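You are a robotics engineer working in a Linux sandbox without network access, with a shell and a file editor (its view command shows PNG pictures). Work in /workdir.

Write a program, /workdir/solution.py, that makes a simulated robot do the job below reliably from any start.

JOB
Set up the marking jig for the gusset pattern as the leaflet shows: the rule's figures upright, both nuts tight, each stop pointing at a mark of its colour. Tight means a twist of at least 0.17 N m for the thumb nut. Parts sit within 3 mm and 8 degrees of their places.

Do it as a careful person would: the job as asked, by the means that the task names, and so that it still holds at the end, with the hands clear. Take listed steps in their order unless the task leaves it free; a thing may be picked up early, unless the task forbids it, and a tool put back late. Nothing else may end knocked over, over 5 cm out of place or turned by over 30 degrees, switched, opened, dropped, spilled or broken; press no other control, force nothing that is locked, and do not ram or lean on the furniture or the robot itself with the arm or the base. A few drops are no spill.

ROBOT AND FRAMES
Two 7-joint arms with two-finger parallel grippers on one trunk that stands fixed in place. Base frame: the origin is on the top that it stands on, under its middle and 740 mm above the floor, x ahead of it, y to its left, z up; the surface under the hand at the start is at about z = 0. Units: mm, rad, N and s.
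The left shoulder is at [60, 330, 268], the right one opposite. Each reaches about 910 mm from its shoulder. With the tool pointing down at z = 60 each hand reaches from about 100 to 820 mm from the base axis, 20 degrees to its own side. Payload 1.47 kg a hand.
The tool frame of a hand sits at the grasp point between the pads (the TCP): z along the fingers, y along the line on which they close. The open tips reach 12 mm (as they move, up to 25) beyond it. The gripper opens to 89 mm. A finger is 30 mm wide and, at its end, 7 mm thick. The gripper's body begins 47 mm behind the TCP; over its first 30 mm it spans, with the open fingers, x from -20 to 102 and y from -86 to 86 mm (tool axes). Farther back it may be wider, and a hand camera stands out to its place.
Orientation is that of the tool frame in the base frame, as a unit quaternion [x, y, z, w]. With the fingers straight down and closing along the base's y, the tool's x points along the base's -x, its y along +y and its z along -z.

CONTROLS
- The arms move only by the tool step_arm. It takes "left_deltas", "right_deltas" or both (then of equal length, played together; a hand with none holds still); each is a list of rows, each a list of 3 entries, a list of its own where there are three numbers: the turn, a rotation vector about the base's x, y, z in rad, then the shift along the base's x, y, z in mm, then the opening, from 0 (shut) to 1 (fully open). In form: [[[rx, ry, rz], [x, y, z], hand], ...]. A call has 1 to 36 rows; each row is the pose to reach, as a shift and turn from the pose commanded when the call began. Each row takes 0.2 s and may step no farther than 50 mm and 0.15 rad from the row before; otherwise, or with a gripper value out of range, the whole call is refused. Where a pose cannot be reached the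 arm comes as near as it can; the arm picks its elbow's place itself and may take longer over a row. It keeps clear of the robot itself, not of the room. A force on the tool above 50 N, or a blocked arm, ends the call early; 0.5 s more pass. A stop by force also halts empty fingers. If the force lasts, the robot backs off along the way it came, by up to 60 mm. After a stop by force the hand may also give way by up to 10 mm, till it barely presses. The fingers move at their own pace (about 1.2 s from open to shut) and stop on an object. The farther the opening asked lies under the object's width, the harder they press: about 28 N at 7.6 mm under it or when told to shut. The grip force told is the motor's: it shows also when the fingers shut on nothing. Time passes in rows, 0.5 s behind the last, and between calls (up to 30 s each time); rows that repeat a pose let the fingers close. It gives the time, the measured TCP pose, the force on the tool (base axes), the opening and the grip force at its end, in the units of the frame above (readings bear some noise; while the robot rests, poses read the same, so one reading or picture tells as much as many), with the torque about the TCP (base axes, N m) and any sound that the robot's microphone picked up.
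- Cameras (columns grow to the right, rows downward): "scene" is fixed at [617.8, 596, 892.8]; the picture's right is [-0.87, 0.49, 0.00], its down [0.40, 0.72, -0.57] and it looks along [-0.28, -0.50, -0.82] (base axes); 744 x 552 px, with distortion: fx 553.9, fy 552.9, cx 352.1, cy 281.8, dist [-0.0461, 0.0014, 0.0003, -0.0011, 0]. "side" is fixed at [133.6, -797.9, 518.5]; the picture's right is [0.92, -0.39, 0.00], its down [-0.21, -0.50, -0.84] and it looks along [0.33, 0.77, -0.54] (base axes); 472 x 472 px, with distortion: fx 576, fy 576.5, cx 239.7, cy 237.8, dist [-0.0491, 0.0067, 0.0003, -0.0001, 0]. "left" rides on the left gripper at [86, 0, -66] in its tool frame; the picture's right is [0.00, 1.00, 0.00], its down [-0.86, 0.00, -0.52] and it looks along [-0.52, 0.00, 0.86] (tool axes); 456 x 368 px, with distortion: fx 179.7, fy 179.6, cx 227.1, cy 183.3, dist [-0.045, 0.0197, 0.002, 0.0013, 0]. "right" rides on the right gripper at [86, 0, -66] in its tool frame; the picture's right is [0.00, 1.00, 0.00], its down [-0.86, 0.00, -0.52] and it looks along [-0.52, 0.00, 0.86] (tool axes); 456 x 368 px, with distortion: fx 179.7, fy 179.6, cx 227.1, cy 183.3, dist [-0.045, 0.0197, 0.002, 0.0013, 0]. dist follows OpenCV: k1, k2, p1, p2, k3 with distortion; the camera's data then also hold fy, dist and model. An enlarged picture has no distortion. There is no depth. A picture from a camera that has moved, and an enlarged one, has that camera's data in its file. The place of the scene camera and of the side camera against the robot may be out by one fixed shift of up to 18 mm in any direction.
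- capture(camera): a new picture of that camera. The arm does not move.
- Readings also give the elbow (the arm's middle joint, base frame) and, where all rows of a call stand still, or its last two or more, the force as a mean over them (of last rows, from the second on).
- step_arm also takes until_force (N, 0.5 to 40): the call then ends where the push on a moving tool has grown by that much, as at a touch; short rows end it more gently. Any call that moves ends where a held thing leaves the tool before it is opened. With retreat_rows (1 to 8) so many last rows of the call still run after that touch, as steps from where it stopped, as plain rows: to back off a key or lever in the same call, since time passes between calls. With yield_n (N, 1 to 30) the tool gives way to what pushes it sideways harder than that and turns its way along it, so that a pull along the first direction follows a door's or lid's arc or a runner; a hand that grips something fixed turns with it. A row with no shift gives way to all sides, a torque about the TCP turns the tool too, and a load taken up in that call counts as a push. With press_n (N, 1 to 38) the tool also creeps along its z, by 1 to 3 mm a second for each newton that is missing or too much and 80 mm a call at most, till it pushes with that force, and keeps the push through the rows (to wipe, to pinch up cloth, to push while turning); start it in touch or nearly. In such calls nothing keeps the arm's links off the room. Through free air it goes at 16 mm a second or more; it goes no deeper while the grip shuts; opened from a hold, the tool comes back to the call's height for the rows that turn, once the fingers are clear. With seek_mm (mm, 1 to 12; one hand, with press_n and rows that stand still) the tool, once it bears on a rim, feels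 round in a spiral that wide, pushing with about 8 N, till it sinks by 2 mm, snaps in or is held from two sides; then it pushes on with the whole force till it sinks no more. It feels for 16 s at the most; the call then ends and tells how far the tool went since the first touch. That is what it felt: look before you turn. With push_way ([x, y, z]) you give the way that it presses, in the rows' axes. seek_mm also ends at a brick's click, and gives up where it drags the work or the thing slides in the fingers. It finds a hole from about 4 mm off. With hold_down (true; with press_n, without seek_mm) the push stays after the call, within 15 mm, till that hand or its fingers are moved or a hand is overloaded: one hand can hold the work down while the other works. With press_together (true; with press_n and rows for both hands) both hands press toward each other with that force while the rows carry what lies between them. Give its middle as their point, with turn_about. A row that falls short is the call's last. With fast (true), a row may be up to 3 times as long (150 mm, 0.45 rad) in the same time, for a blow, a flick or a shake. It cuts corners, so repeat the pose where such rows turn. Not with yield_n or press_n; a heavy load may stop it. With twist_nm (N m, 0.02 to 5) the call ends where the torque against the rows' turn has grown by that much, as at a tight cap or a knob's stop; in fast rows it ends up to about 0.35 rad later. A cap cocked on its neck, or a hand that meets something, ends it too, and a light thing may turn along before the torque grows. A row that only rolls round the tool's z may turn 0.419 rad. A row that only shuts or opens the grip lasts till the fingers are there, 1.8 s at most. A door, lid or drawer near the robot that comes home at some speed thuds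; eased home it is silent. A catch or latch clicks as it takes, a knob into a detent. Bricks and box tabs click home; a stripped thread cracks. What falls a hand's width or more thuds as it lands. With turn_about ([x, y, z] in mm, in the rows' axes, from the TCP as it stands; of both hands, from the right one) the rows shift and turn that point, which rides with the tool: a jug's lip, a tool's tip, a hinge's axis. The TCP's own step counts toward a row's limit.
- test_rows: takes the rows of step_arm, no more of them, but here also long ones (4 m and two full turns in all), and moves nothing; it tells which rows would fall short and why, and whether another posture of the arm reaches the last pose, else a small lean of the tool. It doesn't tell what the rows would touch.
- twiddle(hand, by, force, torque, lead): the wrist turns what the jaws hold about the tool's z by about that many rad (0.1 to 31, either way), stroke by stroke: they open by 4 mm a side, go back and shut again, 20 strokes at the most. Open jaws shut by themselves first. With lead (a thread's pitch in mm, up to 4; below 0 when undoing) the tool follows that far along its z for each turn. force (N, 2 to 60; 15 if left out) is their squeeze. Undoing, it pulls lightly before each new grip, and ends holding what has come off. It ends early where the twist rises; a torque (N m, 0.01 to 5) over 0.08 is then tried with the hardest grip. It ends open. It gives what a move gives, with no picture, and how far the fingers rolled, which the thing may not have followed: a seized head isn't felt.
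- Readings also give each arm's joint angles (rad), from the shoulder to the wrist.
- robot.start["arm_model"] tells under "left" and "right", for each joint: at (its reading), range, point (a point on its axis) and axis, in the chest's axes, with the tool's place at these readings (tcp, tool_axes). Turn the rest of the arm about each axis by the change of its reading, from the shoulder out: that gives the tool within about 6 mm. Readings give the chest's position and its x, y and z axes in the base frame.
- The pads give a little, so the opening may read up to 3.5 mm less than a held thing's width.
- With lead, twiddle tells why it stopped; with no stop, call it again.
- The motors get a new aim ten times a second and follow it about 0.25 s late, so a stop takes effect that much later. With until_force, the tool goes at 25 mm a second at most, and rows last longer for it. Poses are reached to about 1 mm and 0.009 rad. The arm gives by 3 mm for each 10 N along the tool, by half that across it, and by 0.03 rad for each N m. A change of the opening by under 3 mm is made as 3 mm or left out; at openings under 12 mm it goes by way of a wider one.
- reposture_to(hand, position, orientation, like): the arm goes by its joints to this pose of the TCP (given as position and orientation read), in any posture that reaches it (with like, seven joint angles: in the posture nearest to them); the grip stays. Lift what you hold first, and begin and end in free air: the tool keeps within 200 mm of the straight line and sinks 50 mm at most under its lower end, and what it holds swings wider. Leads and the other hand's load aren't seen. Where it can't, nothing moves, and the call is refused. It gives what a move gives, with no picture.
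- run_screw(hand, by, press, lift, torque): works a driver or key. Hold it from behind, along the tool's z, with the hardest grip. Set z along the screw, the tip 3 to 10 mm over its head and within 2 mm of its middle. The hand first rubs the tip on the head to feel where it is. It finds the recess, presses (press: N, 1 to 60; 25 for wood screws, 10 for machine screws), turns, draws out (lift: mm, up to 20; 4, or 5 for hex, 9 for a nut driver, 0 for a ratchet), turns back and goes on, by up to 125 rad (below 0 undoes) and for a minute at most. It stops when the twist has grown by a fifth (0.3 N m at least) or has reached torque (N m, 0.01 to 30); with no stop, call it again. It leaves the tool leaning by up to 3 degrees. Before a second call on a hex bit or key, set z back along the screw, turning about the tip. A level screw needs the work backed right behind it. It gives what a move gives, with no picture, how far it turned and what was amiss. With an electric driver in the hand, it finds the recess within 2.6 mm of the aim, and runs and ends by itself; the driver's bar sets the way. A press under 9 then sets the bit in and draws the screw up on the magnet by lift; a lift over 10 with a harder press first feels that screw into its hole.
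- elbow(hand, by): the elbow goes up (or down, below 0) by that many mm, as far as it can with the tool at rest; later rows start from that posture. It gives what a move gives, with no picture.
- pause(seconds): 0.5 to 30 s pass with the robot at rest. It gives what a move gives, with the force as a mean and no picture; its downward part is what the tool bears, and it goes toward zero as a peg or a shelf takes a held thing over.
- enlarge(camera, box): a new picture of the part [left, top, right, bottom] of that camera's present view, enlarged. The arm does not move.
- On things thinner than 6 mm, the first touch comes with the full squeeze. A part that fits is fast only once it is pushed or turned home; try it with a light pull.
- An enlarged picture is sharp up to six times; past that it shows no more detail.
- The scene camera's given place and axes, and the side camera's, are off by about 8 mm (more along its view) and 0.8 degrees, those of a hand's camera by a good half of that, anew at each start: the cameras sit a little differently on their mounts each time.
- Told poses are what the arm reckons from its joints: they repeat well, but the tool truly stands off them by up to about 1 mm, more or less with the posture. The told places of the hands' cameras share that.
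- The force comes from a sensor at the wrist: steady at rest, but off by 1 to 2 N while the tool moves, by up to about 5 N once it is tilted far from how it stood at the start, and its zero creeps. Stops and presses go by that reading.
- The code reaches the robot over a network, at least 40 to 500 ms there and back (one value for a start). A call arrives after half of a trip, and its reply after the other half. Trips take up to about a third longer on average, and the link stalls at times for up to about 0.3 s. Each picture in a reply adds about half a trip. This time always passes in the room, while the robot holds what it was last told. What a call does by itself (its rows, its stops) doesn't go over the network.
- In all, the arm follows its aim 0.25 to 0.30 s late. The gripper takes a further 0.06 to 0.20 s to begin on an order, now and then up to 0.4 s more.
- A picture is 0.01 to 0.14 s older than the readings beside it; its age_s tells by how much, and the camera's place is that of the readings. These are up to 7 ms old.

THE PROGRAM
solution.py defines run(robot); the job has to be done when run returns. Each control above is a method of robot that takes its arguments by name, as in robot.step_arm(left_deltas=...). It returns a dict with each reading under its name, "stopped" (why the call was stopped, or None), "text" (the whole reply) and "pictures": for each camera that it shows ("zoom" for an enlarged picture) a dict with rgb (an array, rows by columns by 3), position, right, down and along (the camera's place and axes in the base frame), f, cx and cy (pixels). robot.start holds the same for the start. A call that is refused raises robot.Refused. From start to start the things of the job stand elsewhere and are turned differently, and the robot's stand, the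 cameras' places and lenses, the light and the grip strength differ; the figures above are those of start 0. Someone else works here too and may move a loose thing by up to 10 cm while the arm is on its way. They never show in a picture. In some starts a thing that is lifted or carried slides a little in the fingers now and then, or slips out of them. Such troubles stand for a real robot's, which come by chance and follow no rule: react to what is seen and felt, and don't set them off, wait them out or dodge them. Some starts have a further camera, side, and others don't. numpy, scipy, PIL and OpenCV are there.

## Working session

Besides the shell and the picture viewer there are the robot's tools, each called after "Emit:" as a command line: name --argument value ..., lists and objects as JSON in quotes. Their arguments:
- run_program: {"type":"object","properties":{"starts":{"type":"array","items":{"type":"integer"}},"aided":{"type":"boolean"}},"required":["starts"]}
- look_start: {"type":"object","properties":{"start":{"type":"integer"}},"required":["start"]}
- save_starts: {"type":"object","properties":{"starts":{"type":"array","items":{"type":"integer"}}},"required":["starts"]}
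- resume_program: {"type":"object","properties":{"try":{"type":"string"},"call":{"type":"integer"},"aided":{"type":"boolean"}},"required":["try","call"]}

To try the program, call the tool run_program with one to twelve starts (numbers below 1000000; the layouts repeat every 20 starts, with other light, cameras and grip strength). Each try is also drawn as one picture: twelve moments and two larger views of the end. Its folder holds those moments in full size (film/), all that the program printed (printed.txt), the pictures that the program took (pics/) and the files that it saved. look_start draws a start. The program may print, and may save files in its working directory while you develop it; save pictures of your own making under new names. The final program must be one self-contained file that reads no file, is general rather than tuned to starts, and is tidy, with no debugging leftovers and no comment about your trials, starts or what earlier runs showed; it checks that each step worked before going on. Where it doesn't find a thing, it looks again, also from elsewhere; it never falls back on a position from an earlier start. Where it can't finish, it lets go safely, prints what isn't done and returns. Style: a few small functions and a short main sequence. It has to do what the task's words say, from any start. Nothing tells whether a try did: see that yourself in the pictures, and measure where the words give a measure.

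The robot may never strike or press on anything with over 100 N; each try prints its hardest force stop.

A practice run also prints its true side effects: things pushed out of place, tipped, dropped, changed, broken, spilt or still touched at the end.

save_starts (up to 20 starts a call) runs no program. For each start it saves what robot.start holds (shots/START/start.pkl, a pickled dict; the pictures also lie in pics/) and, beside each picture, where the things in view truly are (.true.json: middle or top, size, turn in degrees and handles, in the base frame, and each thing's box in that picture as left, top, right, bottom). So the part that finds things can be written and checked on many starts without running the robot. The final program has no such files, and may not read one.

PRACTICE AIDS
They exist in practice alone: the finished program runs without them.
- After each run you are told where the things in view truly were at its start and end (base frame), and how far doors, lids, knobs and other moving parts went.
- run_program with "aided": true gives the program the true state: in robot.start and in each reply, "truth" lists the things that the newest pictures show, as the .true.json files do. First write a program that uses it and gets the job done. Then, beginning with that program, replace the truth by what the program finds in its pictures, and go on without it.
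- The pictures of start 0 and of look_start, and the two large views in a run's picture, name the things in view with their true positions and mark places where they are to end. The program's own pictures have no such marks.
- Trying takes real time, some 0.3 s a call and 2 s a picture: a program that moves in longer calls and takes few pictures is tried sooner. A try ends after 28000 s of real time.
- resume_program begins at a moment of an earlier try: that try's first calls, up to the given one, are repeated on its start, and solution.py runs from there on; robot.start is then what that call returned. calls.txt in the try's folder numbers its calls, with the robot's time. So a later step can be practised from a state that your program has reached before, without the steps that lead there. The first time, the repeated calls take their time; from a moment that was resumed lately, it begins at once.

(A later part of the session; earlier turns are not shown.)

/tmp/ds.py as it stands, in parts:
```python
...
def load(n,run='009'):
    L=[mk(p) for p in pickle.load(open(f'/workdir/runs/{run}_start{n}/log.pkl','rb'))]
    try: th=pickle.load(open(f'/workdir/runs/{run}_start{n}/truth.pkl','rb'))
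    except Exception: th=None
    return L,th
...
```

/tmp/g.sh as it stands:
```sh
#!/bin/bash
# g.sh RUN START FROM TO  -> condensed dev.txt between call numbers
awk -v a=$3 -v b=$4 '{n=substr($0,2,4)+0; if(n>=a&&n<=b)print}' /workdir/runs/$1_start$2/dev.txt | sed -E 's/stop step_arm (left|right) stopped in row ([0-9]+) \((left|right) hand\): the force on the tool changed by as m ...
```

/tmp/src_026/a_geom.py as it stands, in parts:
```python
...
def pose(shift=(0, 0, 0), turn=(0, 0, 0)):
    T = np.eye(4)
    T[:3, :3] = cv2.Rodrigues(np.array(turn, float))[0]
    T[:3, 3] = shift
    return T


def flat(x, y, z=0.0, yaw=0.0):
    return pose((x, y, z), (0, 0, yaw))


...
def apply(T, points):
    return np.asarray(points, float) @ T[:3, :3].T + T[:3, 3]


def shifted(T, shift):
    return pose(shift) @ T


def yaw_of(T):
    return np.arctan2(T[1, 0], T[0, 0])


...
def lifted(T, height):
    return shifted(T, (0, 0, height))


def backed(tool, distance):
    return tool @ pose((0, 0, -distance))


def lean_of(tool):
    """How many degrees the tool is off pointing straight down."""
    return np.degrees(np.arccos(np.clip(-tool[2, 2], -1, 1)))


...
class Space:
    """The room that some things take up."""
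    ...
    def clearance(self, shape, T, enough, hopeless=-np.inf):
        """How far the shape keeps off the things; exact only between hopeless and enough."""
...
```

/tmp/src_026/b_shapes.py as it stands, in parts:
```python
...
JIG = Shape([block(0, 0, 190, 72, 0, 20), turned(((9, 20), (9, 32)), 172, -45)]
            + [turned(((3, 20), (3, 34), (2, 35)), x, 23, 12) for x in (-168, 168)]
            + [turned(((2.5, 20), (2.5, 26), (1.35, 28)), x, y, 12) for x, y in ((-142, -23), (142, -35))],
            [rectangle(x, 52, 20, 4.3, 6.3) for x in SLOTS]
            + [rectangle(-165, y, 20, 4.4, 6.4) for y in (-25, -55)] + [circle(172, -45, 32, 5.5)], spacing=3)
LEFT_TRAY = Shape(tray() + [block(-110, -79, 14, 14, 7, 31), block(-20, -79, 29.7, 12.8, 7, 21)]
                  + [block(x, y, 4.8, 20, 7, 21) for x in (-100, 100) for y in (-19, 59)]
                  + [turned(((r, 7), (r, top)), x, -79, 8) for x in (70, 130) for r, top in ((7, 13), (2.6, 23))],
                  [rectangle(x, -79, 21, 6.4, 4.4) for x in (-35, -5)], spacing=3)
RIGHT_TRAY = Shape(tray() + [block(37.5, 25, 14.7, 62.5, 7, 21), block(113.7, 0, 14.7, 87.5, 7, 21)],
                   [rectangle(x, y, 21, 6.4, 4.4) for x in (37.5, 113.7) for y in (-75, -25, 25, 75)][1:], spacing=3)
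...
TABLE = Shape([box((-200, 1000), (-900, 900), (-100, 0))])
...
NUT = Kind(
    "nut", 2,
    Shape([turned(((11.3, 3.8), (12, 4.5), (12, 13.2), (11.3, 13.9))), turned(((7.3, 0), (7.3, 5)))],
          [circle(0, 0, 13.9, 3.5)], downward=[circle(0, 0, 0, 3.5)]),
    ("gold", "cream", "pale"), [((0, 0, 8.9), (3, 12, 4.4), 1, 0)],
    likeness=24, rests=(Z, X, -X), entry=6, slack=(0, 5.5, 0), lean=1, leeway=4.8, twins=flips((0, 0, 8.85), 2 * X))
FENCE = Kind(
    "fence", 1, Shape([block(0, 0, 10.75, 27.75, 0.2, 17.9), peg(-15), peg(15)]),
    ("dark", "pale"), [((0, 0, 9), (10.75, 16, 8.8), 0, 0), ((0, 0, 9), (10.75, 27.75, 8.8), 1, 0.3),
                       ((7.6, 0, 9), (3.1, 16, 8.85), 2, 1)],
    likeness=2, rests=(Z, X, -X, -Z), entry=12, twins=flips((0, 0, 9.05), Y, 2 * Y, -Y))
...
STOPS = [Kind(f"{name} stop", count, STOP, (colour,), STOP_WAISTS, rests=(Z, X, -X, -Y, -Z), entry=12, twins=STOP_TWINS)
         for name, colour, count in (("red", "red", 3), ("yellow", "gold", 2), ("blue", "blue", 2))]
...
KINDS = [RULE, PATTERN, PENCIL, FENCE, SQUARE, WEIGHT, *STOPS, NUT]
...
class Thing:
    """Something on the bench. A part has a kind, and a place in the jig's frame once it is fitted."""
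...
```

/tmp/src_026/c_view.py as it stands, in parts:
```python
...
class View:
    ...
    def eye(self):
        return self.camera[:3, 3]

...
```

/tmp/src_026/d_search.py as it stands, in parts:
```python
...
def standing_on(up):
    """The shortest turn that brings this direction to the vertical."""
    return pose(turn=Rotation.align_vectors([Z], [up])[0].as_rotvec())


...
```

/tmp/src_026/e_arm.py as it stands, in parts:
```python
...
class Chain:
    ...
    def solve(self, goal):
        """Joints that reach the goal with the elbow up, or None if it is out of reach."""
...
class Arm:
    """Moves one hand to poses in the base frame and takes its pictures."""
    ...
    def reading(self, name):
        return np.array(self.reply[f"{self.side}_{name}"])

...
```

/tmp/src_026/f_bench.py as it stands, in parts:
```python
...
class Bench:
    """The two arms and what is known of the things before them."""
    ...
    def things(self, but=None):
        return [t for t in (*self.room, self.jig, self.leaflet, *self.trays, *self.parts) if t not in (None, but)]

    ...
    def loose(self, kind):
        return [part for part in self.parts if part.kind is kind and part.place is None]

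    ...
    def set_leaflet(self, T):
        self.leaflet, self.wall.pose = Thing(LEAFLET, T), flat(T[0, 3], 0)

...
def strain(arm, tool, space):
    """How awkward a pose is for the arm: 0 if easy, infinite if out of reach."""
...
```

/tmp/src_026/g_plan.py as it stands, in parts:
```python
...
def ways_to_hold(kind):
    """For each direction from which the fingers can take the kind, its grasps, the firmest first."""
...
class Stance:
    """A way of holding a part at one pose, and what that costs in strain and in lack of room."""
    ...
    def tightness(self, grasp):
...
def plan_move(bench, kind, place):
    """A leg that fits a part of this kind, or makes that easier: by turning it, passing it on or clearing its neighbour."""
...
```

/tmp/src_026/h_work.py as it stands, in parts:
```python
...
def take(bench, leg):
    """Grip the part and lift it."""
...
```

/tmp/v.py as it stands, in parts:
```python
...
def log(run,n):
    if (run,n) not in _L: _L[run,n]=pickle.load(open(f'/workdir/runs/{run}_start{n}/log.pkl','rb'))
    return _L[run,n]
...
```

```bash
cd /workdir; /tmp/g.sh 026 42 609 640 200; /tmp/g.sh 026 55 318 440 200
```

```text
[609 1184] see yellow stop m0.84 d[-0.1 0.1 0.1] a0.6 [401.7 58.2 20.3] yaw154.9 up0.5 | err [-0.3 0.2 0.2] tyaw 155.0 tt 0
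[609 1184] PLACED yellow stop off 0.3
[611 1184] LEG yellow stop right from [434.7 -85. 20.3] yaw-147.6 up180.0 w15.6/27 gc0.3 lean0>0 str 0.0 0.0 tight 0.3 0.0 REST [260.1 -17.7 19.8] yaw-120.0 up180.0 23.2s
[614 1210] see yellow stop m0.96 d[-0.3 -0.2 0.2] a0.1 [434.4 -85.2 20.5] yaw-147.7 up179.9 | err [-0.2 -0. 0.6] tyaw -148.0 tt 180
[616 1214] see yellow stop m0.95 d[0.1 0. -0.1] a0.1 [434.5 -85.2 20.4] yaw-147.8 up179.9 | err [-0.1 -0. 0.5] tyaw -148.0 tt 180
[618 1219] grip 7.6 -> 16.0 19.2N F[-0.1 0.1 0.7] at [434.5 -85.2 30. ] q[0.4 0.3 0.2 2.3 -0.1 0.5 1.7]
[622 1224] see yellow stop m0.76 d[-0.7 0.5 0.1] a1.4 [259.2 -17.4 56.5] yaw-120.2 up178.7 | err [-0.9 0.3 -0.3] tyaw -120.0 tt 180
[624 1226] see yellow stop m0.77 d[-0.6 0.4 -0.8] a0.2 [259.6 -17.1 25.1] yaw-120.2 up179.6 | err [-1.5 0.6 -0.8] tyaw -120.0 tt 179
[626 1227] see yellow stop m0.78 d[0.4 -0.2 0.4] a1.6 [260.7 -18.5 26.4] yaw-119.8 up178.4 | err [-0.5 0.3 -0.6] tyaw -120.0 tt 179
[628 1229] see yellow stop m0.76 d[-0.5 0.3 -0.9] a0.2 [259. -16.9 24.1] yaw-119.9 up179.6 | err [-1.1 1.8 -1.8] tyaw -120.0 tt 180
[630 1232] touch r8 [262.1, -18.2, 29.2] [-0.2, 0.0, 1.3] 
[631 1233] feel short 3.6 at [261.4 -18.6 29.2] F[-0.2 0.3 0.8]
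[632 1234] grip 26.6 -> 27.2 0.1N F[-0.3 0.3 1. ] at [261.4 -18.6 29.2] q[0.6 0.1 0.4 2.6 -0.1 0.4 1.6]
[635 1237] see yellow stop m0.96 d[1.3 -0.7 -0.2] a0.2 [261.4 -18.4 19.6] yaw-120.0 up179.8 | err [0.4 0.3 -0.2] tyaw -120.0 tt 180
[637 1237] LEG yellow stop right from [261.4 -18.4 19.6] yaw-120.0 up179.8 w15.6/27 gc0.3 lean0>0 str 0.0 0.0 tight 0.3 0.0 REST [360.1 -17.7 19.8] yaw-120.0 up180.0 26.5s
[640 1266] see yellow stop m0.96 d[0.2 -0.1 0.3] a0.1 [261.6 -18.5 19.9] yaw-120.2 up179.8 | err [0.5 0.2 0. ] tyaw -120.0 tt 180
[319 885] jig d[-0.4 -0.1 0. ] a0.06
[320 885] see nut m0.83 d[0.1 -0.2 -0.2] a0.0 [372.8 -97. 22.8] yaw-89.8 up0.1 | err [-0.2 1. -0.2] tyaw 19.0 tt 0
[326 928] elbow right q[-0.3 -0.5 -0.5 2.3 -0.2 1.3 0.2] [-35.8 -323.1 550.2]
[328 928] LEG pencil right from [197.8 385.1 6.6] yaw-44.5 up0.0 w7.4/13 gc2.2 lean80>10 str 0.7 0.1 tight 0.4 2.3 REST [157.2 47. 3.9] yaw150.0 up90.0 59.4s
[331 939] see pencil m0.84 d[0.7 -0.3 -0. ] a0.1 [198.5 384.8 6.6] yaw-44.5 up0.1 | err [0.5 -0.2 -0.4] tyaw -104.0 tt 0
[333 943] see pencil m0.85 d[0.7 -0.5 0.4] a0.2 [199.2 384.2 7. ] yaw-44.5 up0.2 | err [1.1 -0.6 -0. ] tyaw -104.0 tt 0
[335 949] grip -0.6 -> 7.2 28.3N F[-1.1 0.4 0.4] at [216.5 367.3 75.3] q[0.9 1.1 0.2 1.3 1.5 1.2 -2.4]
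[339 960] see pencil m0.80 d[1. -0.2 -0.8] a1.5 [158.3 46.2 54. ] yaw140.4 up88.7 | err [1. -0.9 2.3] tyaw 60.0 tt 90
[341 963] see pencil m0.79 d[1. -0.5 0.4] a0.5 [159. 46. 9.8] yaw155.8 up89.2 | err [1.7 -1.1 2.5] tyaw 59.0 tt 91
[343 965] see pencil m0.77 d[0.1 -0. -0. ] a0.1 [156.7 47.3 9.8] yaw-3.7 up90.2 | err [1.3 -1.9 2.6] tyaw 59.0 tt 92
[344 967] touch r3 [214.5, 13.7, 30.5] [-0.5, -0.2, 0.0] 
[345 968] feel short 9.1 at [214.5 13.7 30.5] F[-0.8 0. 0. ]
[346 970] touch r4 [214.5, 13.8, 30.5] [-0.8, -0.3, 0.8] 
[347 971] feel short 9.1 at [214.5 13.8 30.5] F[-0.8 -0.1 0. ]
[348 973] touch r4 [214.5, 13.8, 30.5] [-0.7, -0.1, 0.2] 
[349 974] feel short 9.1 at [214.5 13.8 30.5] F[-0.8 0. 0.1]
[351 976] see pencil m0.79 d[-0.9 0.3 -2.9] a1.3 [157.2 47.3 12.7] yaw156.4 up88.7 | err [1.1 -1.4 1.9] tyaw 61.0 tt 90
[353 977] see pencil m0.80 d[1. -0.6 -0.1] a0.8 [158.3 46.7 10.1] yaw147.2 up89.0 | err [2. -1.4 3. ] tyaw 59.0 tt 91
[355 979] see pencil m0.77 d[1. -0.7 0.5] a0.3 [157.5 46.4 10.3] yaw-169.9 up89.8 | err [3.2 -2.7 3.5] tyaw 59.0 tt 92
[356 982] touch r4 [215.1, 13.4, 31.2] [-0.8, 0.3, 0.2] 
[357 983] feel short 10.1 at [215.1 13.4 31.2] F[-0.5 0.5 0. ]
[358 984] touch r3 [215.1, 13.4, 31.2] [-0.6, 0.2, 0.1] 
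[359 986] feel short 10.1 at [215.1 13.4 31.2] F[-0.4 0.1 0. ]
[360 987] touch r4 [215.2, 13.4, 31.3] [-0.6, 0.2, 0.0] 
[361 989] feel short 10.2 at [215.2 13.4 31.3] F[-0.4 0.5 -0.1]
[363 990] see pencil m0.73 d[-0.2 0.1 0.8] a0.4 [157.3 47. 16.5] yaw-25.4 up90.6 | err [3. -2.1 5. ] tyaw 60.0 tt 90
[363 990] TROUBLE in deliver the pencil has slid too far in the fingers
[366 1001] touch r9 [212.7, 369.9, 100.2] [-1.3, 0.9, -0.1] 
[367 1002] feel short 100.5 at [212.7 370. 100.5] F[-1.3 1. 0.2]
[368 1004] grip 13.4 -> 13.0 0.0N F[-1.2 0.9 0.1] at [212.7 370. 100.5] q[0.8 1. 0.4 1.4 1.3 1. -2.3]
[376 1024] elbow left q[-0.3 -0.5 -0.5 2.3 -0.2 1.3 0.2] [-34. 323.1 550. ]
[388 1042] locate pencil at [197. 386. 79.] m0.55 [224.8 390.3 110.7] yaw-147.5 up162.8 3.7s 
[401 1074] elbow right q[-0.3 -0.5 -0.5 2.3 -0.2 1.3 0.2] [-36. -324.9 550. ]
[419 1101] elbow left q[-0.3 -0.5 -0.5 2.3 -0.2 1.3 0.2] [-34.1 324. 550. ]
[433 1118] TROUBLE in look_from the left hand finds no place to look from
```

```bash
cd /workdir; export OMP_NUM_THREADS=1 OPENBLAS_NUM_THREADS=1; head -20 /tmp/ds.py | cut -c1-200
cat > /tmp/pl.py <<'E'
# offline planner on a logged state:  exec, then b=state(run,n,call)
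import sys,time,pickle,glob,os
exec("".join(open(f).read() for f in sorted(glob.glob('/workdir/src/[a-y]*.py'))))
KK={k.name:k for k in KINDS}
def mockplay(arm,poses,**o):
    arm.parked=False
    q=arm.chain.solve(poses[-1])
    if q is None: print('   !!',arm.side,poses[-1][:3,3].round()); q=arm.reading('joint angles')
    r=dict(arm.reply); r[arm.side+'_joint angles']=q; r[arm.side+'_width']=arm.asked; arm.reply=r; arm.pose=poses[-1]
    arm.rows=getattr(arm,'rows',0)+len(poses)
    return True
def mockre(arm,j):
    r=dict(arm.reply); r[arm.side+'_joint angles']=np.array(j); arm.reply=r
Arm.raise_elbow=lambda s:(mockre(s,s.chain.solve(s.pose)),setattr(s,"parked",False)); Arm.reposture=mockre; Arm.play=mockplay; Arm.can_play=lambda s,p:all(s.chain.solve(T) is not None for T in p[-3:])
_L={}
def LOG(run,n):
    if (run,n) not in _L: _L[run,n]=pickle.load(open(f'/workdir/runs/{run}_start{n}/log.pkl','rb'))
    return _L[run,n]
def state(run,n,call):
    L=LOG(run,n)
    class R: start=L[0][1]; Refused=Exception
    st=[e for e in L if e[0]=='state' and e[1]<=call][-1]
    b=Bench(R); s=st[2][run>"025":]; b.top=st[3]
    b.jig=Thing(JIG,s[2][1]); b.set_leaflet(s[3][1]); b.trays=[Thing(LEFT_TRAY,s[4][1]),Thing(RIGHT_TRAY,s[5][1])]
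    b.parts=[Thing(KK[k].shape,T,KK[k],pl) for k,T,pl in s[6:]]
    return b
def P(T): return f"{T[:3, 3].round(1)} yaw{np.degrees(yaw_of(T)):.0f} up{np.degrees(np.arccos(T[2, 2].clip(-1, 1))):.0f}"
def L_(leg):
    g=leg.grasp
    return f"{leg.take.part.kind.name} {leg.arm.side} from {P(leg.take.pose)} w{g.width:.1f}/{g.opening:.0f} gc{g.cost:.1f} lean{lean_of(leg.take.pose @ g.pose):.0f}>{lean_of(leg.give.pose @ g.pose):.0f} str {leg.take.strain(leg.arm):.1f} {leg.give.strain(leg.arm):.1f} tight {leg.take.tightness(g):.1f} {leg.give.tightness(g):.1f} "+("SEAT " if leg.give.place is not None else "REST ")+P(leg.give.pose)
E
cat /tmp/pl.py - > /tmp/t1.py <<'E'
o=out_of_reach
def out_of_reach(b,leg):
    r=o(b,leg); print('  try',L_(leg),'->',None if r is None else 'take' if r is leg.take else 'give'); return r
b=state('026',42,637)
for p in b.loose(STOPS[1]): p.moves=1
t=time.time(); leg=plan_move(b,STOPS[1],flat(76.2,52,20)); print(L_(leg),time.time()-t)
E
python /tmp/t1.py
```

```text
import sys,pickle,os,time
for f in sorted(os.listdir('/workdir/src')):
    if f.endswith('.py') and f[0]<'z' and not f.startswith('y_'): exec(compile(open('/workdir/src/'+f).read(),'/workdir/src/'+f,'exec'))
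NS=[0,2,3,4,5,6,7,8,10,11,14,18]
R=np.radians
def mk(p):
    v=View(dict(rgb=p['rgb'],f=p['f'],cx=p['cx'],cy=p['cy']),p['tool'],p['mount'],p['opening'],p.get('grey')); v.tag,v.hand=p['tag'],p['hand']; return v
def load(n,run='009'):
    L=[mk(p) for p in pickle.load(open(f'/workdir/runs/{run}_start{n}/log.pkl','rb'))]
    try: th=pickle.load(open(f'/workdir/runs/{run}_start{n}/truth.pkl','rb'))
    except Exception: th=None
    return L,th
def sel(L,tag,hand=None): return [v for v in L if v.tag==tag and hand in(None,v.hand)]
def tpose(th,name):
    t=[t for t in th if name in t['name']][0]; return flat(*t['centre'][:2],0,R(t['yaw']))
def sheet(ims,cols=4,scale=1,out='/tmp/m.png'):
    h=max(i.shape[0] for i in ims); w=max(i.shape[1] for i in ims)
    ims=[cv2.copyMakeBorder(i,0,h-i.shape[0],0,w-i.shape[1],0) for i in ims]
    ims=ims+[np.zeros_like(ims[0])]*(-len(ims)%cols)
    o=np.vstack([np.hstack(ims[k:k+cols]) for k in range(0,len(ims),cols)])[...,::-1]
  try yellow stop left from [261.4 -18.4  19.6] yaw-120 up180 w15.6/27 gc0.3 lean0>0 str 0.0 0.0 tight 0.3 0.0 REST [360.1 -17.7  19.8] yaw-120 up180 -> None
yellow stop left from [261.4 -18.4  19.6] yaw-120 up180 w15.6/27 gc0.3 lean0>0 str 0.0 0.0 tight 0.3 0.0 REST [360.1 -17.7  19.8] yaw-120 up180 23.41799545288086
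```

```bash
cd /workdir; export OMP_NUM_THREADS=1 OPENBLAS_NUM_THREADS=1; grep -hE "LEG .* stop .* up1[5-8][0-9]" runs/023_*/dev.txt runs/016_*/dev.txt runs/026_*/dev.txt | grep -v "up180.0 [0-9.]*s" | sed -E 's/ +/ /g; s/\[ /[/g' | cut -c1-200
cat /tmp/pl.py - > /tmp/t1.py <<'E'
kind=STOPS[1]
table=Space([Thing(TABLE,np.eye(4))])
def rest(up):
    R=standing_on(up); return shifted(R,(0,0,-apply(R,kind.shape.corners)[:,2].min()))
for a,bb in ((-Z,-Y),(-Z,X),(X,Z),(-Y,Z),(-Y,X)):
    A,B=rest(a),rest(bb); out=[]
    for way in ways_to_hold(kind):
        la,lb=lean_of(A@way[0].pose),lean_of(B@way[0].pose)
        if la<75 and lb<75:
            best=None
            for g in way[::2]:
                c=[table.clearance(g.hand,T@g.pose,9) for T in (A,B)]
                if min(c)>0.3: out.append((round(g.cost,1),g.width,round(la),round(lb),np.round(c,1)))
    print(a,bb,len(out))
    for o in sorted(out,key=first)[:8]: print('   ',o)
E
python /tmp/t1.py
```

```text
[779 1480] LEG blue stop right from [259.2 80.7 19.9] yaw-90.0 up179.8 w15.6/27 gc1.6 lean30>60 str 0.0 1.8 tight 2.3 0.2 REST [242. -36.6 9.8] yaw-150.0 up90.0 16.4s
[509 1139] LEG red stop left from [360.9 -117.8 19.7] yaw-119.9 up179.8 w15.6/27 gc1.6 lean30>60 str 0.1 0.8 tight 2.3 0.9 REST [420.6 -62. 9.8] yaw-60.0 up90.0 19.4s
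[532 1174] LEG red stop left from [244.1 25. 19.8] yaw180.0 up179.8 w15.6/27 gc1.6 lean30>60 str 0.1 2.4 tight 2.3 0.2 REST [264. 96.1 9.8] yaw0.0 up90.0 13.3s
[663 1488] LEG blue stop right from [544. -285.7 19.6] yaw0.1 up179.9 w15.6/27 gc1.4 lean60>30 str 0.8 0.0 tight 0.3 1.7 REST [524. -223.9 9.8] yaw0.0 up90.0 14.2s
[550 1167] LEG red stop left from [244.4 46. 19.7] yaw179.9 up179.9 w15.6/27 gc1.4 lean30>60 str 0.1 1.6 tight 1.8 0.1 REST [282. -3.4 9.8] yaw-30.0 up90.0 15.5s
[562 1123] LEG yellow stop right from [433.4 -84.8 19.9] yaw-147.7 up180.0 w15.6/22 gc2.0 lean60>30 str 1.1 0.0 tight 1.4 1.7 REST [260.6 -18. 9.8] yaw-120.0 up90.0 16.9s
[480 1190] LEG red stop right from [440.9 -113.9 19.4] yaw-150.0 up179.9 w15.6/27 gc1.4 lean30>60 str 0.0 1.0 tight 2.2 0.1 REST [446. -43.4 9.8] yaw30.0 up90.0 13.0s
[754 1703] LEG blue stop left from [239.8 -37.7 19.9] yaw-120.0 up179.9 w15.6/27 gc1.4 lean30>60 str 0.1 2.3 tight 1.6 0.1 REST [264. 76.1 9.8] yaw0.0 up90.0 14.4s
[537 1226] LEG yellow stop right from [482.7 -338.3 21. ] yaw112.7 up180.0 w15.6/27 gc1.4 lean30>60 str 0.7 1.4 tight 0.4 0.1 REST [384. -16.1 9.8] yaw180.0 up90.0 14.5s
[568 1219] LEG red stop left from [401. -78.2 19.7] yaw-119.9 up179.9 w15.6/27 gc1.4 lean30>60 str 0.1 0.7 tight 1.8 0.1 REST [442. -3.4 9.8] yaw-30.0 up90.0 22.2s
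[786 1616] LEG yellow stop left from [260.8 2.5 19.8] yaw-120.1 up179.9 w15.6/27 gc1.6 lean30>60 str 0.1 0.9 tight 2.2 0.4 REST [382. -43.4 9.8] yaw-30.0 up90.0 24.7s
[516 1100] LEG red stop right from [422. -136. 19.9] yaw-149.9 up179.9 w15.6/27 gc1.6 lean30>60 str 0.0 1.0 tight 2.2 0.2 REST [446. -43.4 9.8] yaw30.0 up90.0 15.7s
[644 1471] LEG blue stop right from [521.4 -216.3 19.9] yaw-150.1 up180.0 w15.6/27 gc1.6 lean30>60 str 0.0 1.0 tight 2.3 0.2 REST [524. -283.9 9.8] yaw0.0 up90.0 19.7s
[849 1928] LEG red stop left from [380.2 -18.2 19.8] yaw-120.0 up179.9 w15.6/27 gc1.6 lean30>60 str 0.1 0.7 tight 2.3 0.2 REST [360.6 -102. 9.8] yaw-60.0 up90.0 19.8s
[-0. -0. -1.] [-0. -1. -0.] 0
[-0. -0. -1.] [1. 0. 0.] 0
[1. 0. 0.] [0. 0. 1.] 55
    (np.float64(0.5), 19.5, 50, 40, array([1.2, 4.3]))
    (np.float64(0.5), 19.5, 40, 50, array([0.6, 1.5]))
    (np.float64(0.6), 19.5, 60, 30, array([2.1, 8.1]))
    (np.float64(0.7), 19.5, 60, 30, array([2.8, 9. ]))
    (np.float64(0.7), 19.5, 40, 50, array([1.7, 2.5]))
    (np.float64(0.7), 19.5, 30, 60, array([1.2, 7.1]))
    (np.float64(0.7), 19.5, 20, 70, array([0.7, 8.5]))
    (np.float64(0.8), 19.5, 50, 40, array([3.1, 6.6]))
[-0. -1. -0.] [0. 0. 1.] 52
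    (np.float64(0.6), 15.6, 40, 50, array([0.7, 3.1]))
    (np.float64(0.6), 15.6, 30, 60, array([1.7, 1.6]))
    (np.float64(0.7), 15.6, 70, 20, array([0.4, 4.1]))
    (np.float64(0.7), 15.6, 30, 60, array([0.4, 7.8]))
    (np.float64(0.7), 15.6, 20, 70, array([2.6, 3.8]))
    (np.float64(0.9), 15.6, 40, 50, array([2.2, 4.4]))
    (np.float64(0.9), 15.6, 40, 50, array([2.2, 1.1]))
    (np.float64(0.9), 15.6, 30, 60, array([3.4, 2.6]))
[-0. -1. -0.] [1. 0. 0.] 0
```

```bash
cd /workdir; export OMP_NUM_THREADS=1 OPENBLAS_NUM_THREADS=1
cat /tmp/pl.py - > /tmp/t1.py <<'E'
def why(b,part,top=12):
    print(part.kind.name,P(part.pose))
    sp=Space(b.things()); out=[]
    for way in ways_to_hold(part.kind):
        for T in [part.pose@t for t in part.kind.turns]:
            l=lean_of(T@way[0].pose)
            if l<75:
                best=max(((min(sp.clearance(g.hand,U,4) for U in (T@g.pose,backed(T@g.pose,12),backed(T@g.pose,35),lifted(T@g.pose,20))),g) for g in way),key=lambda x:min(x[0],2)-0.01*x[1].cost)
                g=best[1]; st=Stance(part,way,T,sp,0,0)
                who=min(b.things(),key=lambda t:Space([t]).clearance(g.hand,T@g.pose,9))
                out.append((round(best[0],1),round(g.cost,1),g.width,g.opening,round(l),[round(st.strain(a),1) for a in b.arms],who.kind.name if who.kind else [k for k,v in globals().items() if v is who.shape][0]))
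    for o in sorted(out,key=first,reverse=True)[:top]: print('   ',o)
b=state('026',55,328); why(b,b.loose(FENCE)[0])
b=state('026',47,677); print([P(p.pose) for p in b.loose(NUT)]); why(b,b.loose(NUT)[0])
E
python /tmp/t1.py; grep -n "locate fence" runs/026_start55/dev.txt | cut -c1-200; ls runs | grep -E "start(15|35)$"; python /tmp/v.py 026:55:86:3 026:47:231
```

```text
fence [252.9 391.3  20.4] yaw84 up50
    (np.float64(0.7), np.float64(2.7), 17.7, 23.7, 41, [inf, np.float64(1.2)], 'fence')
    (np.float64(0.7), np.float64(3.0), 17.7, 23.7, 40, [np.float64(1.0), np.float64(2.7)], 'LEFT_TRAY')
    (np.float64(0.3), np.float64(2.6), 17.7, 23.7, 41, [np.float64(0.7), np.float64(2.5)], 'LEFT_TRAY')
    (np.float64(-0.0), np.float64(2.8), 17.7, 23.7, 44, [np.float64(0.4), np.float64(2.4)], 'LEFT_TRAY')
    (np.float64(-0.4), np.float64(3.0), 17.7, 23.7, 44, [inf, np.float64(1.1)], 'LEFT_TRAY')
    (np.float64(-0.5), np.float64(2.8), 17.7, 23.7, 48, [np.float64(0.3), np.float64(2.3)], 'LEFT_TRAY')
    (np.float64(-0.6), np.float64(2.3), 21.5, 27.5, 49, [np.float64(0.0), inf], 'pattern')
    (np.float64(-0.6), np.float64(2.3), 21.5, 27.5, 49, [np.float64(0.1), inf], 'pattern')
    (np.float64(-0.9), np.float64(2.6), 17.7, 23.7, 54, [np.float64(0.3), inf], 'LEFT_TRAY')
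    (np.float64(-1.4), np.float64(2.5), 55.5, 61.5, 12, [inf, inf], 'LEFT_TRAY')
    (np.float64(-1.4), np.float64(2.1), 55.5, 61.5, 21, [inf, inf], 'LEFT_TRAY')
    (np.float64(-1.4), np.float64(1.6), 55.5, 61.5, 30, [np.float64(3.0), inf], 'LEFT_TRAY')
['[379.4 -81.7  12.1] yaw-133 up90']
nut [379.4 -81.7  12.1] yaw-133 up90
    (np.float64(-2.0), np.float64(1.6), 24, 35, 41, [np.float64(2.2), np.float64(0.0)], 'JIG')
    (np.float64(-2.0), np.float64(1.6), 24, 35, 41, [np.float64(2.0), np.float64(0.0)], 'JIG')
    (np.float64(-2.4), np.float64(1.2), 24, 35, 36, [np.float64(2.5), np.float64(0.1)], 'JIG')
    (np.float64(-2.4), np.float64(1.8), 24, 30, 36, [np.float64(3.1), np.float64(0.2)], 'JIG')
    (np.float64(-2.4), np.float64(1.8), 24, 30, 36, [np.float64(0.0), np.float64(0.0)], 'JIG')
    (np.float64(-2.4), np.float64(1.2), 24, 35, 36, [np.float64(1.6), np.float64(0.0)], 'JIG')
    (np.float64(-2.5), np.float64(0.3), 24, 35, 30, [np.float64(3.0), np.float64(0.2)], 'JIG')
    (np.float64(-2.5), np.float64(0.3), 24, 35, 30, [np.float64(0.1), np.float64(0.0)], 'JIG')
    (np.float64(-3.0), np.float64(0.7), 24, 35, 31, [np.float64(3.0), np.float64(0.1)], 'JIG')
    (np.float64(-3.0), np.float64(0.7), 24, 35, 31, [np.float64(3.1), np.float64(0.2)], 'JIG')
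    (np.float64(-3.0), np.float64(0.7), 24, 35, 31, [np.float64(0.0), np.float64(0.0)], 'JIG')
    (np.float64(-3.0), np.float64(0.7), 24, 35, 31, [np.float64(0.6), np.float64(0.0)], 'JIG')
8:[  79    127]    locate fence at [250. 398.  20.] m0.84 [252.9 391.3  20.4] yaw83.7 up50.0 9.8s | err [-0.5  0.5  1.3] tyaw 84.0 ttilt 51
165:[ 514   1242]    locate fence at [249. 404.  20.] m0.82 [250.9 394.2  19.6] yaw-151.7 up90.0 2.4s | err [-1.   0.2  1.6] tyaw 87.0 ttilt 90
187:[ 599   1382]    locate fence at [250. 405.  20.] m0.81 [250.8 394.   19.8] yaw-154.7 up90.0 12.7s | err [-1.1 -0.   1.8] tyaw 87.0 ttilt 90
006_start15
014_start15Traceback (most recent call last):
  File "/tmp/v.py", line 24, in <module>
    run,n,c,*k=a.split(':'); e=entry(run,int(n),int(c),int(k[0]) if k else 0)
                               ~~~~~^^^^^^^^^^^^^^^^^^^^^^^^^^^^^^^^^^^^^^^^^
  File "/tmp/v.py", line 20, in entry
    def entry(run,n,c,k=0): return [e for e in log(run,n) if e[0] in('refit','locate') and e[1]==c][k]
                                   ~~~~~~~~~~~~~~~~~~~~~~~~~~~~~~~~~~~~~~~~~~~~~~~~~~~~~~~~~~~~~~~~^^^
IndexError: list index out of range
```

```bash
cd /workdir; export OMP_NUM_THREADS=1 OPENBLAS_NUM_THREADS=1; python /tmp/v.py 026:55:79:3 026:47:231
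```

```text
(no output)
```

View /tmp/m.png

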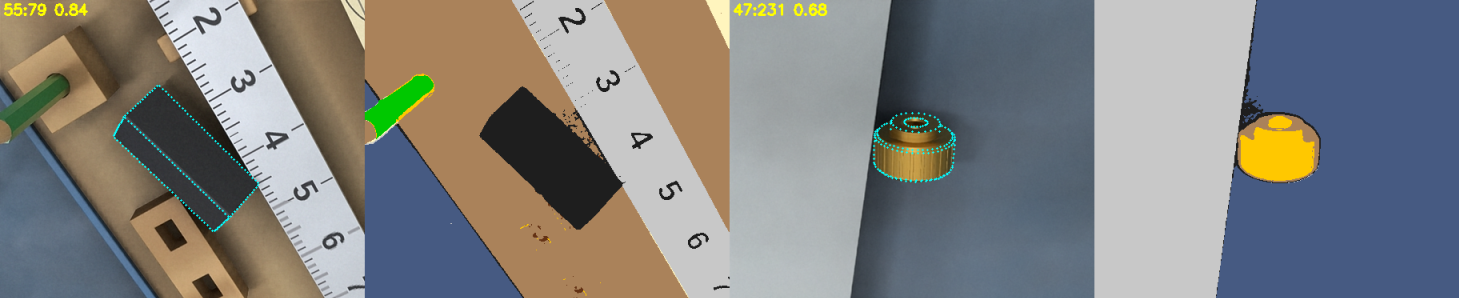

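```bash
cd /workdir
sed -n 1,94p src/a_geom.py; cat src/c_view.py src/d_fit.py
```

```text
"""Set up the gusset marking jig as its leaflet shows."""
import contextlib
import functools
import itertools
import operator
from dataclasses import dataclass

import cv2
import numpy as np
from scipy.spatial import ConvexHull
from scipy.spatial.transform import Rotation

# ---------------------------------------------------------------- poses (4 x 4, mm)

X, Y, Z = np.eye(3)
inv = np.linalg.inv
norm = np.linalg.norm
first = operator.itemgetter(0)


def pose(shift=(0, 0, 0), turn=(0, 0, 0)):
    T = np.eye(4)
    T[:3, :3] = cv2.Rodrigues(np.array(turn, float))[0]
    T[:3, 3] = shift
    return T


def flat(x, y, z=0.0, yaw=0.0):
    return pose((x, y, z), (0, 0, yaw))


def frame(origin, y_axis, z_axis):
    T = pose(origin)
    T[:3, :3] = np.c_[np.cross(y_axis, z_axis), y_axis, z_axis]
    return T


def apply(T, points):
    return np.asarray(points, float) @ T[:3, :3].T + T[:3, 3]


def shifted(T, shift):
    return pose(shift) @ T


def yaw_of(T):
    return np.arctan2(T[1, 0], T[0, 0])


def turn_between(A, B):
    """Rotation vector, in base axes, that turns A into B."""
    return Rotation.from_matrix(B[:3, :3] @ A[:3, :3].T).as_rotvec()


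def gap(A, B):
    """Distance (mm) and angle (degrees) between two poses."""
    return norm(A[:3, 3] - B[:3, 3]), np.degrees(norm(turn_between(A, B)))


def unit(v):
    return v / (norm(v, axis=-1, keepdims=True) + 1e-12)


def lifted(T, height):
    return shifted(T, (0, 0, height))


def backed(tool, distance):
    return tool @ pose((0, 0, -distance))


def lean_of(tool):
    """How many degrees the tool is off pointing straight down."""
    return np.degrees(np.arccos(np.clip(-tool[2, 2], -1, 1)))


def distinct(directions):
    """The directions without those that repeat or oppose an earlier one."""
    return directions[~np.triu(abs(directions @ directions.T) > 0.999, 1).any(0)]


# ---------------------------------------------------------------- shapes made of convex solids

class Solid:
    """A convex body: its corners, its face planes and its edges with their two faces."""

    def __init__(self, corners):
        self.corners = np.array(corners, float)
        hull = ConvexHull(self.corners)
        self.planes = np.unique(hull.equations.round(4), axis=0)
        self.edges = []
        for i, neighbours in enumerate(hull.neighbors):
            for k, j in enumerate(neighbours):
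                normals = hull.equations[[i, j], :3]
# ---------------------------------------------------------------- pictures

MOUNT = frame((86.3, 0, -67), unit(np.array([-0.8561, 0, -0.5168])), unit(np.array([-0.5168, 0, 0.8561])))


# Materials in light and shade, against the jig's grey: log(red / green), log(blue / green), log(brightness).
COLOURS = {
    "table": [(-0.09, 0.11, -0.35), (-0.11, 0.13, -0.8), (-0.22, 0.21, -0.4), (-0.2, 0.18, -1.1)],
    "pale": [(0, 0, 0.1), (0, 0, -0.25), (0.04, 0, 0.25), (0.08, -0.05, 0.3), (0.06, -0.03, -0.1)],
    "cream": [(0.1, -0.2, 0.25), (0.11, -0.2, -0.05)],
    "wood": [(0.24, -0.3, -0.25), (0.28, -0.36, -0.8), (0.32, -0.44, -1.2), (0.2, -0.26, 0.1), (0.14, -0.17, -0.5)],
    "dark": [(0.06, 0.01, -0.6), (0.03, 0.02, -1.3), (0.12, -0.08, -1.3)],
    "brown": [(0.39, -0.18, -0.3), (0.41, -0.29, -1.0), (0.49, -0.39, -1.35)],
    "red": [(0.8, -0.05, -0.3), (1.15, -0.15, -0.9), (0.85, -0.3, -0.9)],
    "gold": [(0.27, -0.72, -0.2), (0.29, -1.1, -0.2), (0.42, -1.0, -0.9), (0.13, -0.45, 0.4), (0.3, -0.68, -0.9)],
    "blue": [(-0.3, 0.41, -0.2), (-0.5, 0.52, -0.9), (-0.18, 0.36, -0.85), (-0.02, 0.25, -0.8)],
    "green": [(-0.65, -0.57, -1.0), (-0.25, -0.52, -0.8)],
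}
NAMES = np.array([name for name, shades in COLOURS.items() for _ in shades])
SHADES = np.array([shade for shades in COLOURS.values() for shade in shades], 'f4') * np.float32((1, 1, 0.22))
TABLE_GREY = (0.60, 0.67, 0.76)


def told_camera(picture):
    T = pose(picture["position"])
    T[:3, :3] = Rotation.from_matrix(np.c_[picture["right"], picture["down"], picture["along"]]).as_matrix()
    return T


def fill(mask, pixels):
    cv2.fillConvexPoly(mask, cv2.convexHull((pixels.clip(-9000, 9000) * 16).astype('i4')), 1, shift=4)


class View:
    """An undistorted picture of a hand's camera, with the pose and opening of that hand."""

    def __init__(self, picture, tool, mount, opening, grey):
        self.rgb = np.ascontiguousarray(picture["rgb"])
        self.f, self.centre = picture["f"], np.array([picture["cx"], picture["cy"]])
        self.tool, self.mount, self.opening, self.grey = tool, mount, opening, grey
        self.size = np.array(self.rgb.shape[1::-1])

    def smooth(self):
        return cv2.GaussianBlur(self.rgb.astype('f4'), (0, 0), 0.8)

    def shades(self):
        """For each pixel, the nearest of the known shades."""
        light = np.log(self.smooth / np.float32(self.grey) + 0.04)
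        tint = np.dstack([light[..., 0] - light[..., 1], light[..., 2] - light[..., 1], 0.22 * light.mean(2)])
        return (2 * tint @ SHADES.T - (SHADES ** 2).sum(1)).argmax(2).astype('u1')

    def coloured(self, *names):
        return np.isin(NAMES, names).astype('f4')[self.shades]

    def silhouette(self, solids, T):
        mask = np.zeros(self.size[::-1], 'u1')
        for solid in solids:
            fill(mask, self.project(apply(T, solid.corners)))
        return mask

    @property
    def camera(self):
        return self.tool @ self.mount

    @property
    def eye(self):
        return self.camera[:3, 3]

    def pixels(self, local):
        """Pixels of points given in the camera's frame."""
        return self.centre + self.f * local[..., :2] / np.maximum(local[..., 2:], 1.0)

    def project(self, points):
        return self.pixels(apply(inv(self.camera), points))

    def rays(self, pixels):
        flat_part = (np.asarray(pixels, float) - self.centre) / self.f
        return unit(np.concatenate([flat_part, np.ones_like(flat_part[..., :1])], -1) @ self.camera[:3, :3].T)

    def on_level(self, pixels, z):
        rays = self.rays(pixels)
        return self.eye + rays * (z - self.eye[2]) / np.minimum(rays[..., 2:], -1e-3)

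    def holds(self, pixels, margin=2):
        return ((pixels >= margin) & (pixels < self.size - 1 - margin)).all(-1)


# ---------------------------------------------------------------- fitting shapes to pictures

def hidden(view, points, others):
    """Which points the hand or the other things keep from the camera; those that sink in a little still show."""
    covered, hand = np.zeros(len(points), bool), hand_shape(round(view.opening), wrist=False)
    for shape, T in [(hand, view.tool)] + [(o.shape, lifted(o.pose, -2)) for o in others]:
        back = inv(T)
        covered |= shape.hides(apply(back, view.eye), apply(back, points))
    return covered


def outline(shape, T, view, others):
    """The edge samples that show in the view: their points, weights, pixels and normals in the picture."""
    seen, rim = shape.visible(apply(inv(T), view.eye))
    points = apply(T, shape.points[seen])
    pixels = view.project(points)
    keep = np.flatnonzero(view.holds(pixels, 3))
    keep = keep[~hidden(view, points[keep], others)]
    tangents = unit(view.project(points + 0.1 * shape.tangents[seen] @ T[:3, :3].T) - pixels)
    return shape.points[seen][keep], np.where(rim, 1, 0.6)[keep], pixels[keep], tangents[keep, ::-1] * (1, -1)


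def sample(image, pixels):
    return cv2.remap(image, pixels.astype('f4'), None, cv2.INTER_LINEAR, borderMode=cv2.BORDER_REPLICATE)


def nearest_edges(view, pixels, normals, reach):
    """How far along its normal each pixel finds an edge, and how clear that edge is (0 to 1)."""
    steps = np.arange(-np.ceil(reach) - 1, np.ceil(reach) + 1.1, 0.5)
    grid = pixels[:, None] + steps[:, None] * normals[:, None]
    profile = np.mean([sample(view.smooth, grid + k * normals[:, None, ::-1] * (1, -1)) for k in (-1.5, 0, 1.5)], 0)
    slope = norm(profile[:, 2:] - profile[:, :-2], axis=2) / (profile.mean((1, 2))[:, None] + 20)
    before, here, after, steps = slope[:, :-2], slope[:, 1:-1], slope[:, 2:], steps[2:-2]
    merit = ((here >= after) & (here > before)) * np.clip(here / 0.08 - 0.15, 0, 1) * np.exp(-(steps / reach) ** 2)
    best = np.arange(len(pixels)), merit.argmax(1)
    return steps[best[1]] + ((before - after) / (before - 2 * here + after - 1e-9))[best] / 4, merit[best]


def best_slide(view, pixels, normals, reach):
    """The shift in the picture, up to the reach, that lays the outline on the most edges."""
    image = cv2.GaussianBlur(np.log(view.smooth + 20), (0, 0), max(1, reach / 16))
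    steps = np.linspace(-reach, reach, 25)
    shifts = np.array(list(itertools.product(steps, steps)))
    every = len(pixels) // 300 + 1
    grid, step = pixels[::every] + shifts[:, None], normals[::every] * max(1, reach / 16)
    slope = norm(sample(image, grid + step) - sample(image, grid - step), axis=2)
    return shifts[(np.tanh(slope / 0.25).mean(1) - 0.04 * (norm(shifts, axis=1) / reach) ** 2).argmax()]


def adjust(shape, views, model, spread, reaches, others=(), slides=()):
    """Parameters, expected within their spread of zero, for which the shape's edges meet the pictures' edges.

    model(parameters) gives the shape's pose and the cameras' mount. In the first rounds the outline slides as a
    whole, by up to the slides (mm); the reaches (mm) then narrow the search for each edge.
    """
    spread = np.asarray(spread, float)
    x = np.zeros(len(spread))
    for slide, reach in [(slide, reaches[0]) for slide in slides] + [(0, reach) for reach in reaches]:
        T, mount = model(x * spread)
        varied = [model((x + 0.01 * step) * spread) for step in np.eye(len(x))]
        rows = []
        for view in views:
            view.mount = view.mount if mount is None else mount
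            points, weights, pixels, normals = outline(shape, T, view, others)
            if len(points) < 8:
                continue
            scale = view.f / norm(apply(T, points) - view.eye, axis=1)
            shift = best_slide(view, pixels, normals, slide * scale.mean()) if slide else np.zeros(2)
            offsets, merits = nearest_edges(view, pixels + shift, normals, max(reach * scale.mean(), 1.5))
            moved = [view.pixels(apply(inv(view.tool @ (view.mount if m is None else m)) @ P, points)) for P, m in varied]
            slopes = np.einsum('knj,nj->nk', np.array(moved) - pixels, normals) / 0.01
            rows.append(np.c_[slopes / scale[:, None], (offsets + normals @ shift) / scale,
                              weights * merits * 100 / max(len(points), 40)])
        if not rows:
            break
        J, misses, weights = np.vstack(rows)[:, :-2], *np.vstack(rows)[:, -2:].T
        step = np.zeros(len(x))
        for width in (slide + reach) * np.array((1, 1 / 2, 1 / 3, 1 / 3)):
            weighed = J.T * weights / (1 + ((misses - J @ step) / width) ** 2)
            step = np.linalg.solve(weighed @ J + np.eye(len(x)), weighed @ misses - x)
        x = x + step
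    return model(x * spread)


def nudged(shape, T, step, axes=np.eye(4)):
    """The pose shifted (mm) and turned about the shape's middle (degrees) along the axes."""
    turn = pose(turn=axes[:3, :3] @ np.radians(step[3:]))
    return shifted(turn @ shifted(T, -apply(T, shape.centre)), apply(T, shape.centre) + axes[:3, :3] @ step[:3])


def fit(shape, T, views, spread, others=(), slides=(), reaches=(2.5, 1.5, 1, 0.7, 0.7), axes=np.eye(4)):
    """Refine a pose. The spread is what is expected of shifts (mm) and turns (degrees) along the axes."""
    return adjust(shape, views, lambda step: (nudged(shape, T, step, axes), None), spread, reaches, others, slides)[0]


def calibrate(jig, views):
    """The jig's pose and the camera's mount from views of the jig that one hand took from several sides."""
    def model(x):
        return jig @ flat(*x[:2], 0, np.radians(x[2])), MOUNT @ pose(x[3:6], np.radians(x[6:]))
    return adjust(JIG, views, model, (8, 8, 2, 6, 6, 6, 0.5, 0.5, 0.5), (3, 2, 1.5, 1, 0.7, 0.7), slides=(16, 12, 8))


def edge_match(shape, T, views, others=()):
    """The share of the shape's visible edges that the pictures show."""
    merits, weights = [np.zeros(1)], [np.ones(1)]
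    for view in views:
        points, weight, pixels, normals = outline(shape, T, view, others)
        if len(points):
            reach = max(1.5, 0.8 * view.f / norm(apply(T, points).mean(0) - view.eye))
            merits.append(nearest_edges(view, pixels, normals, reach)[1])
            weights.append(weight)
    return np.average(np.concatenate(merits), weights=np.concatenate(weights))
```

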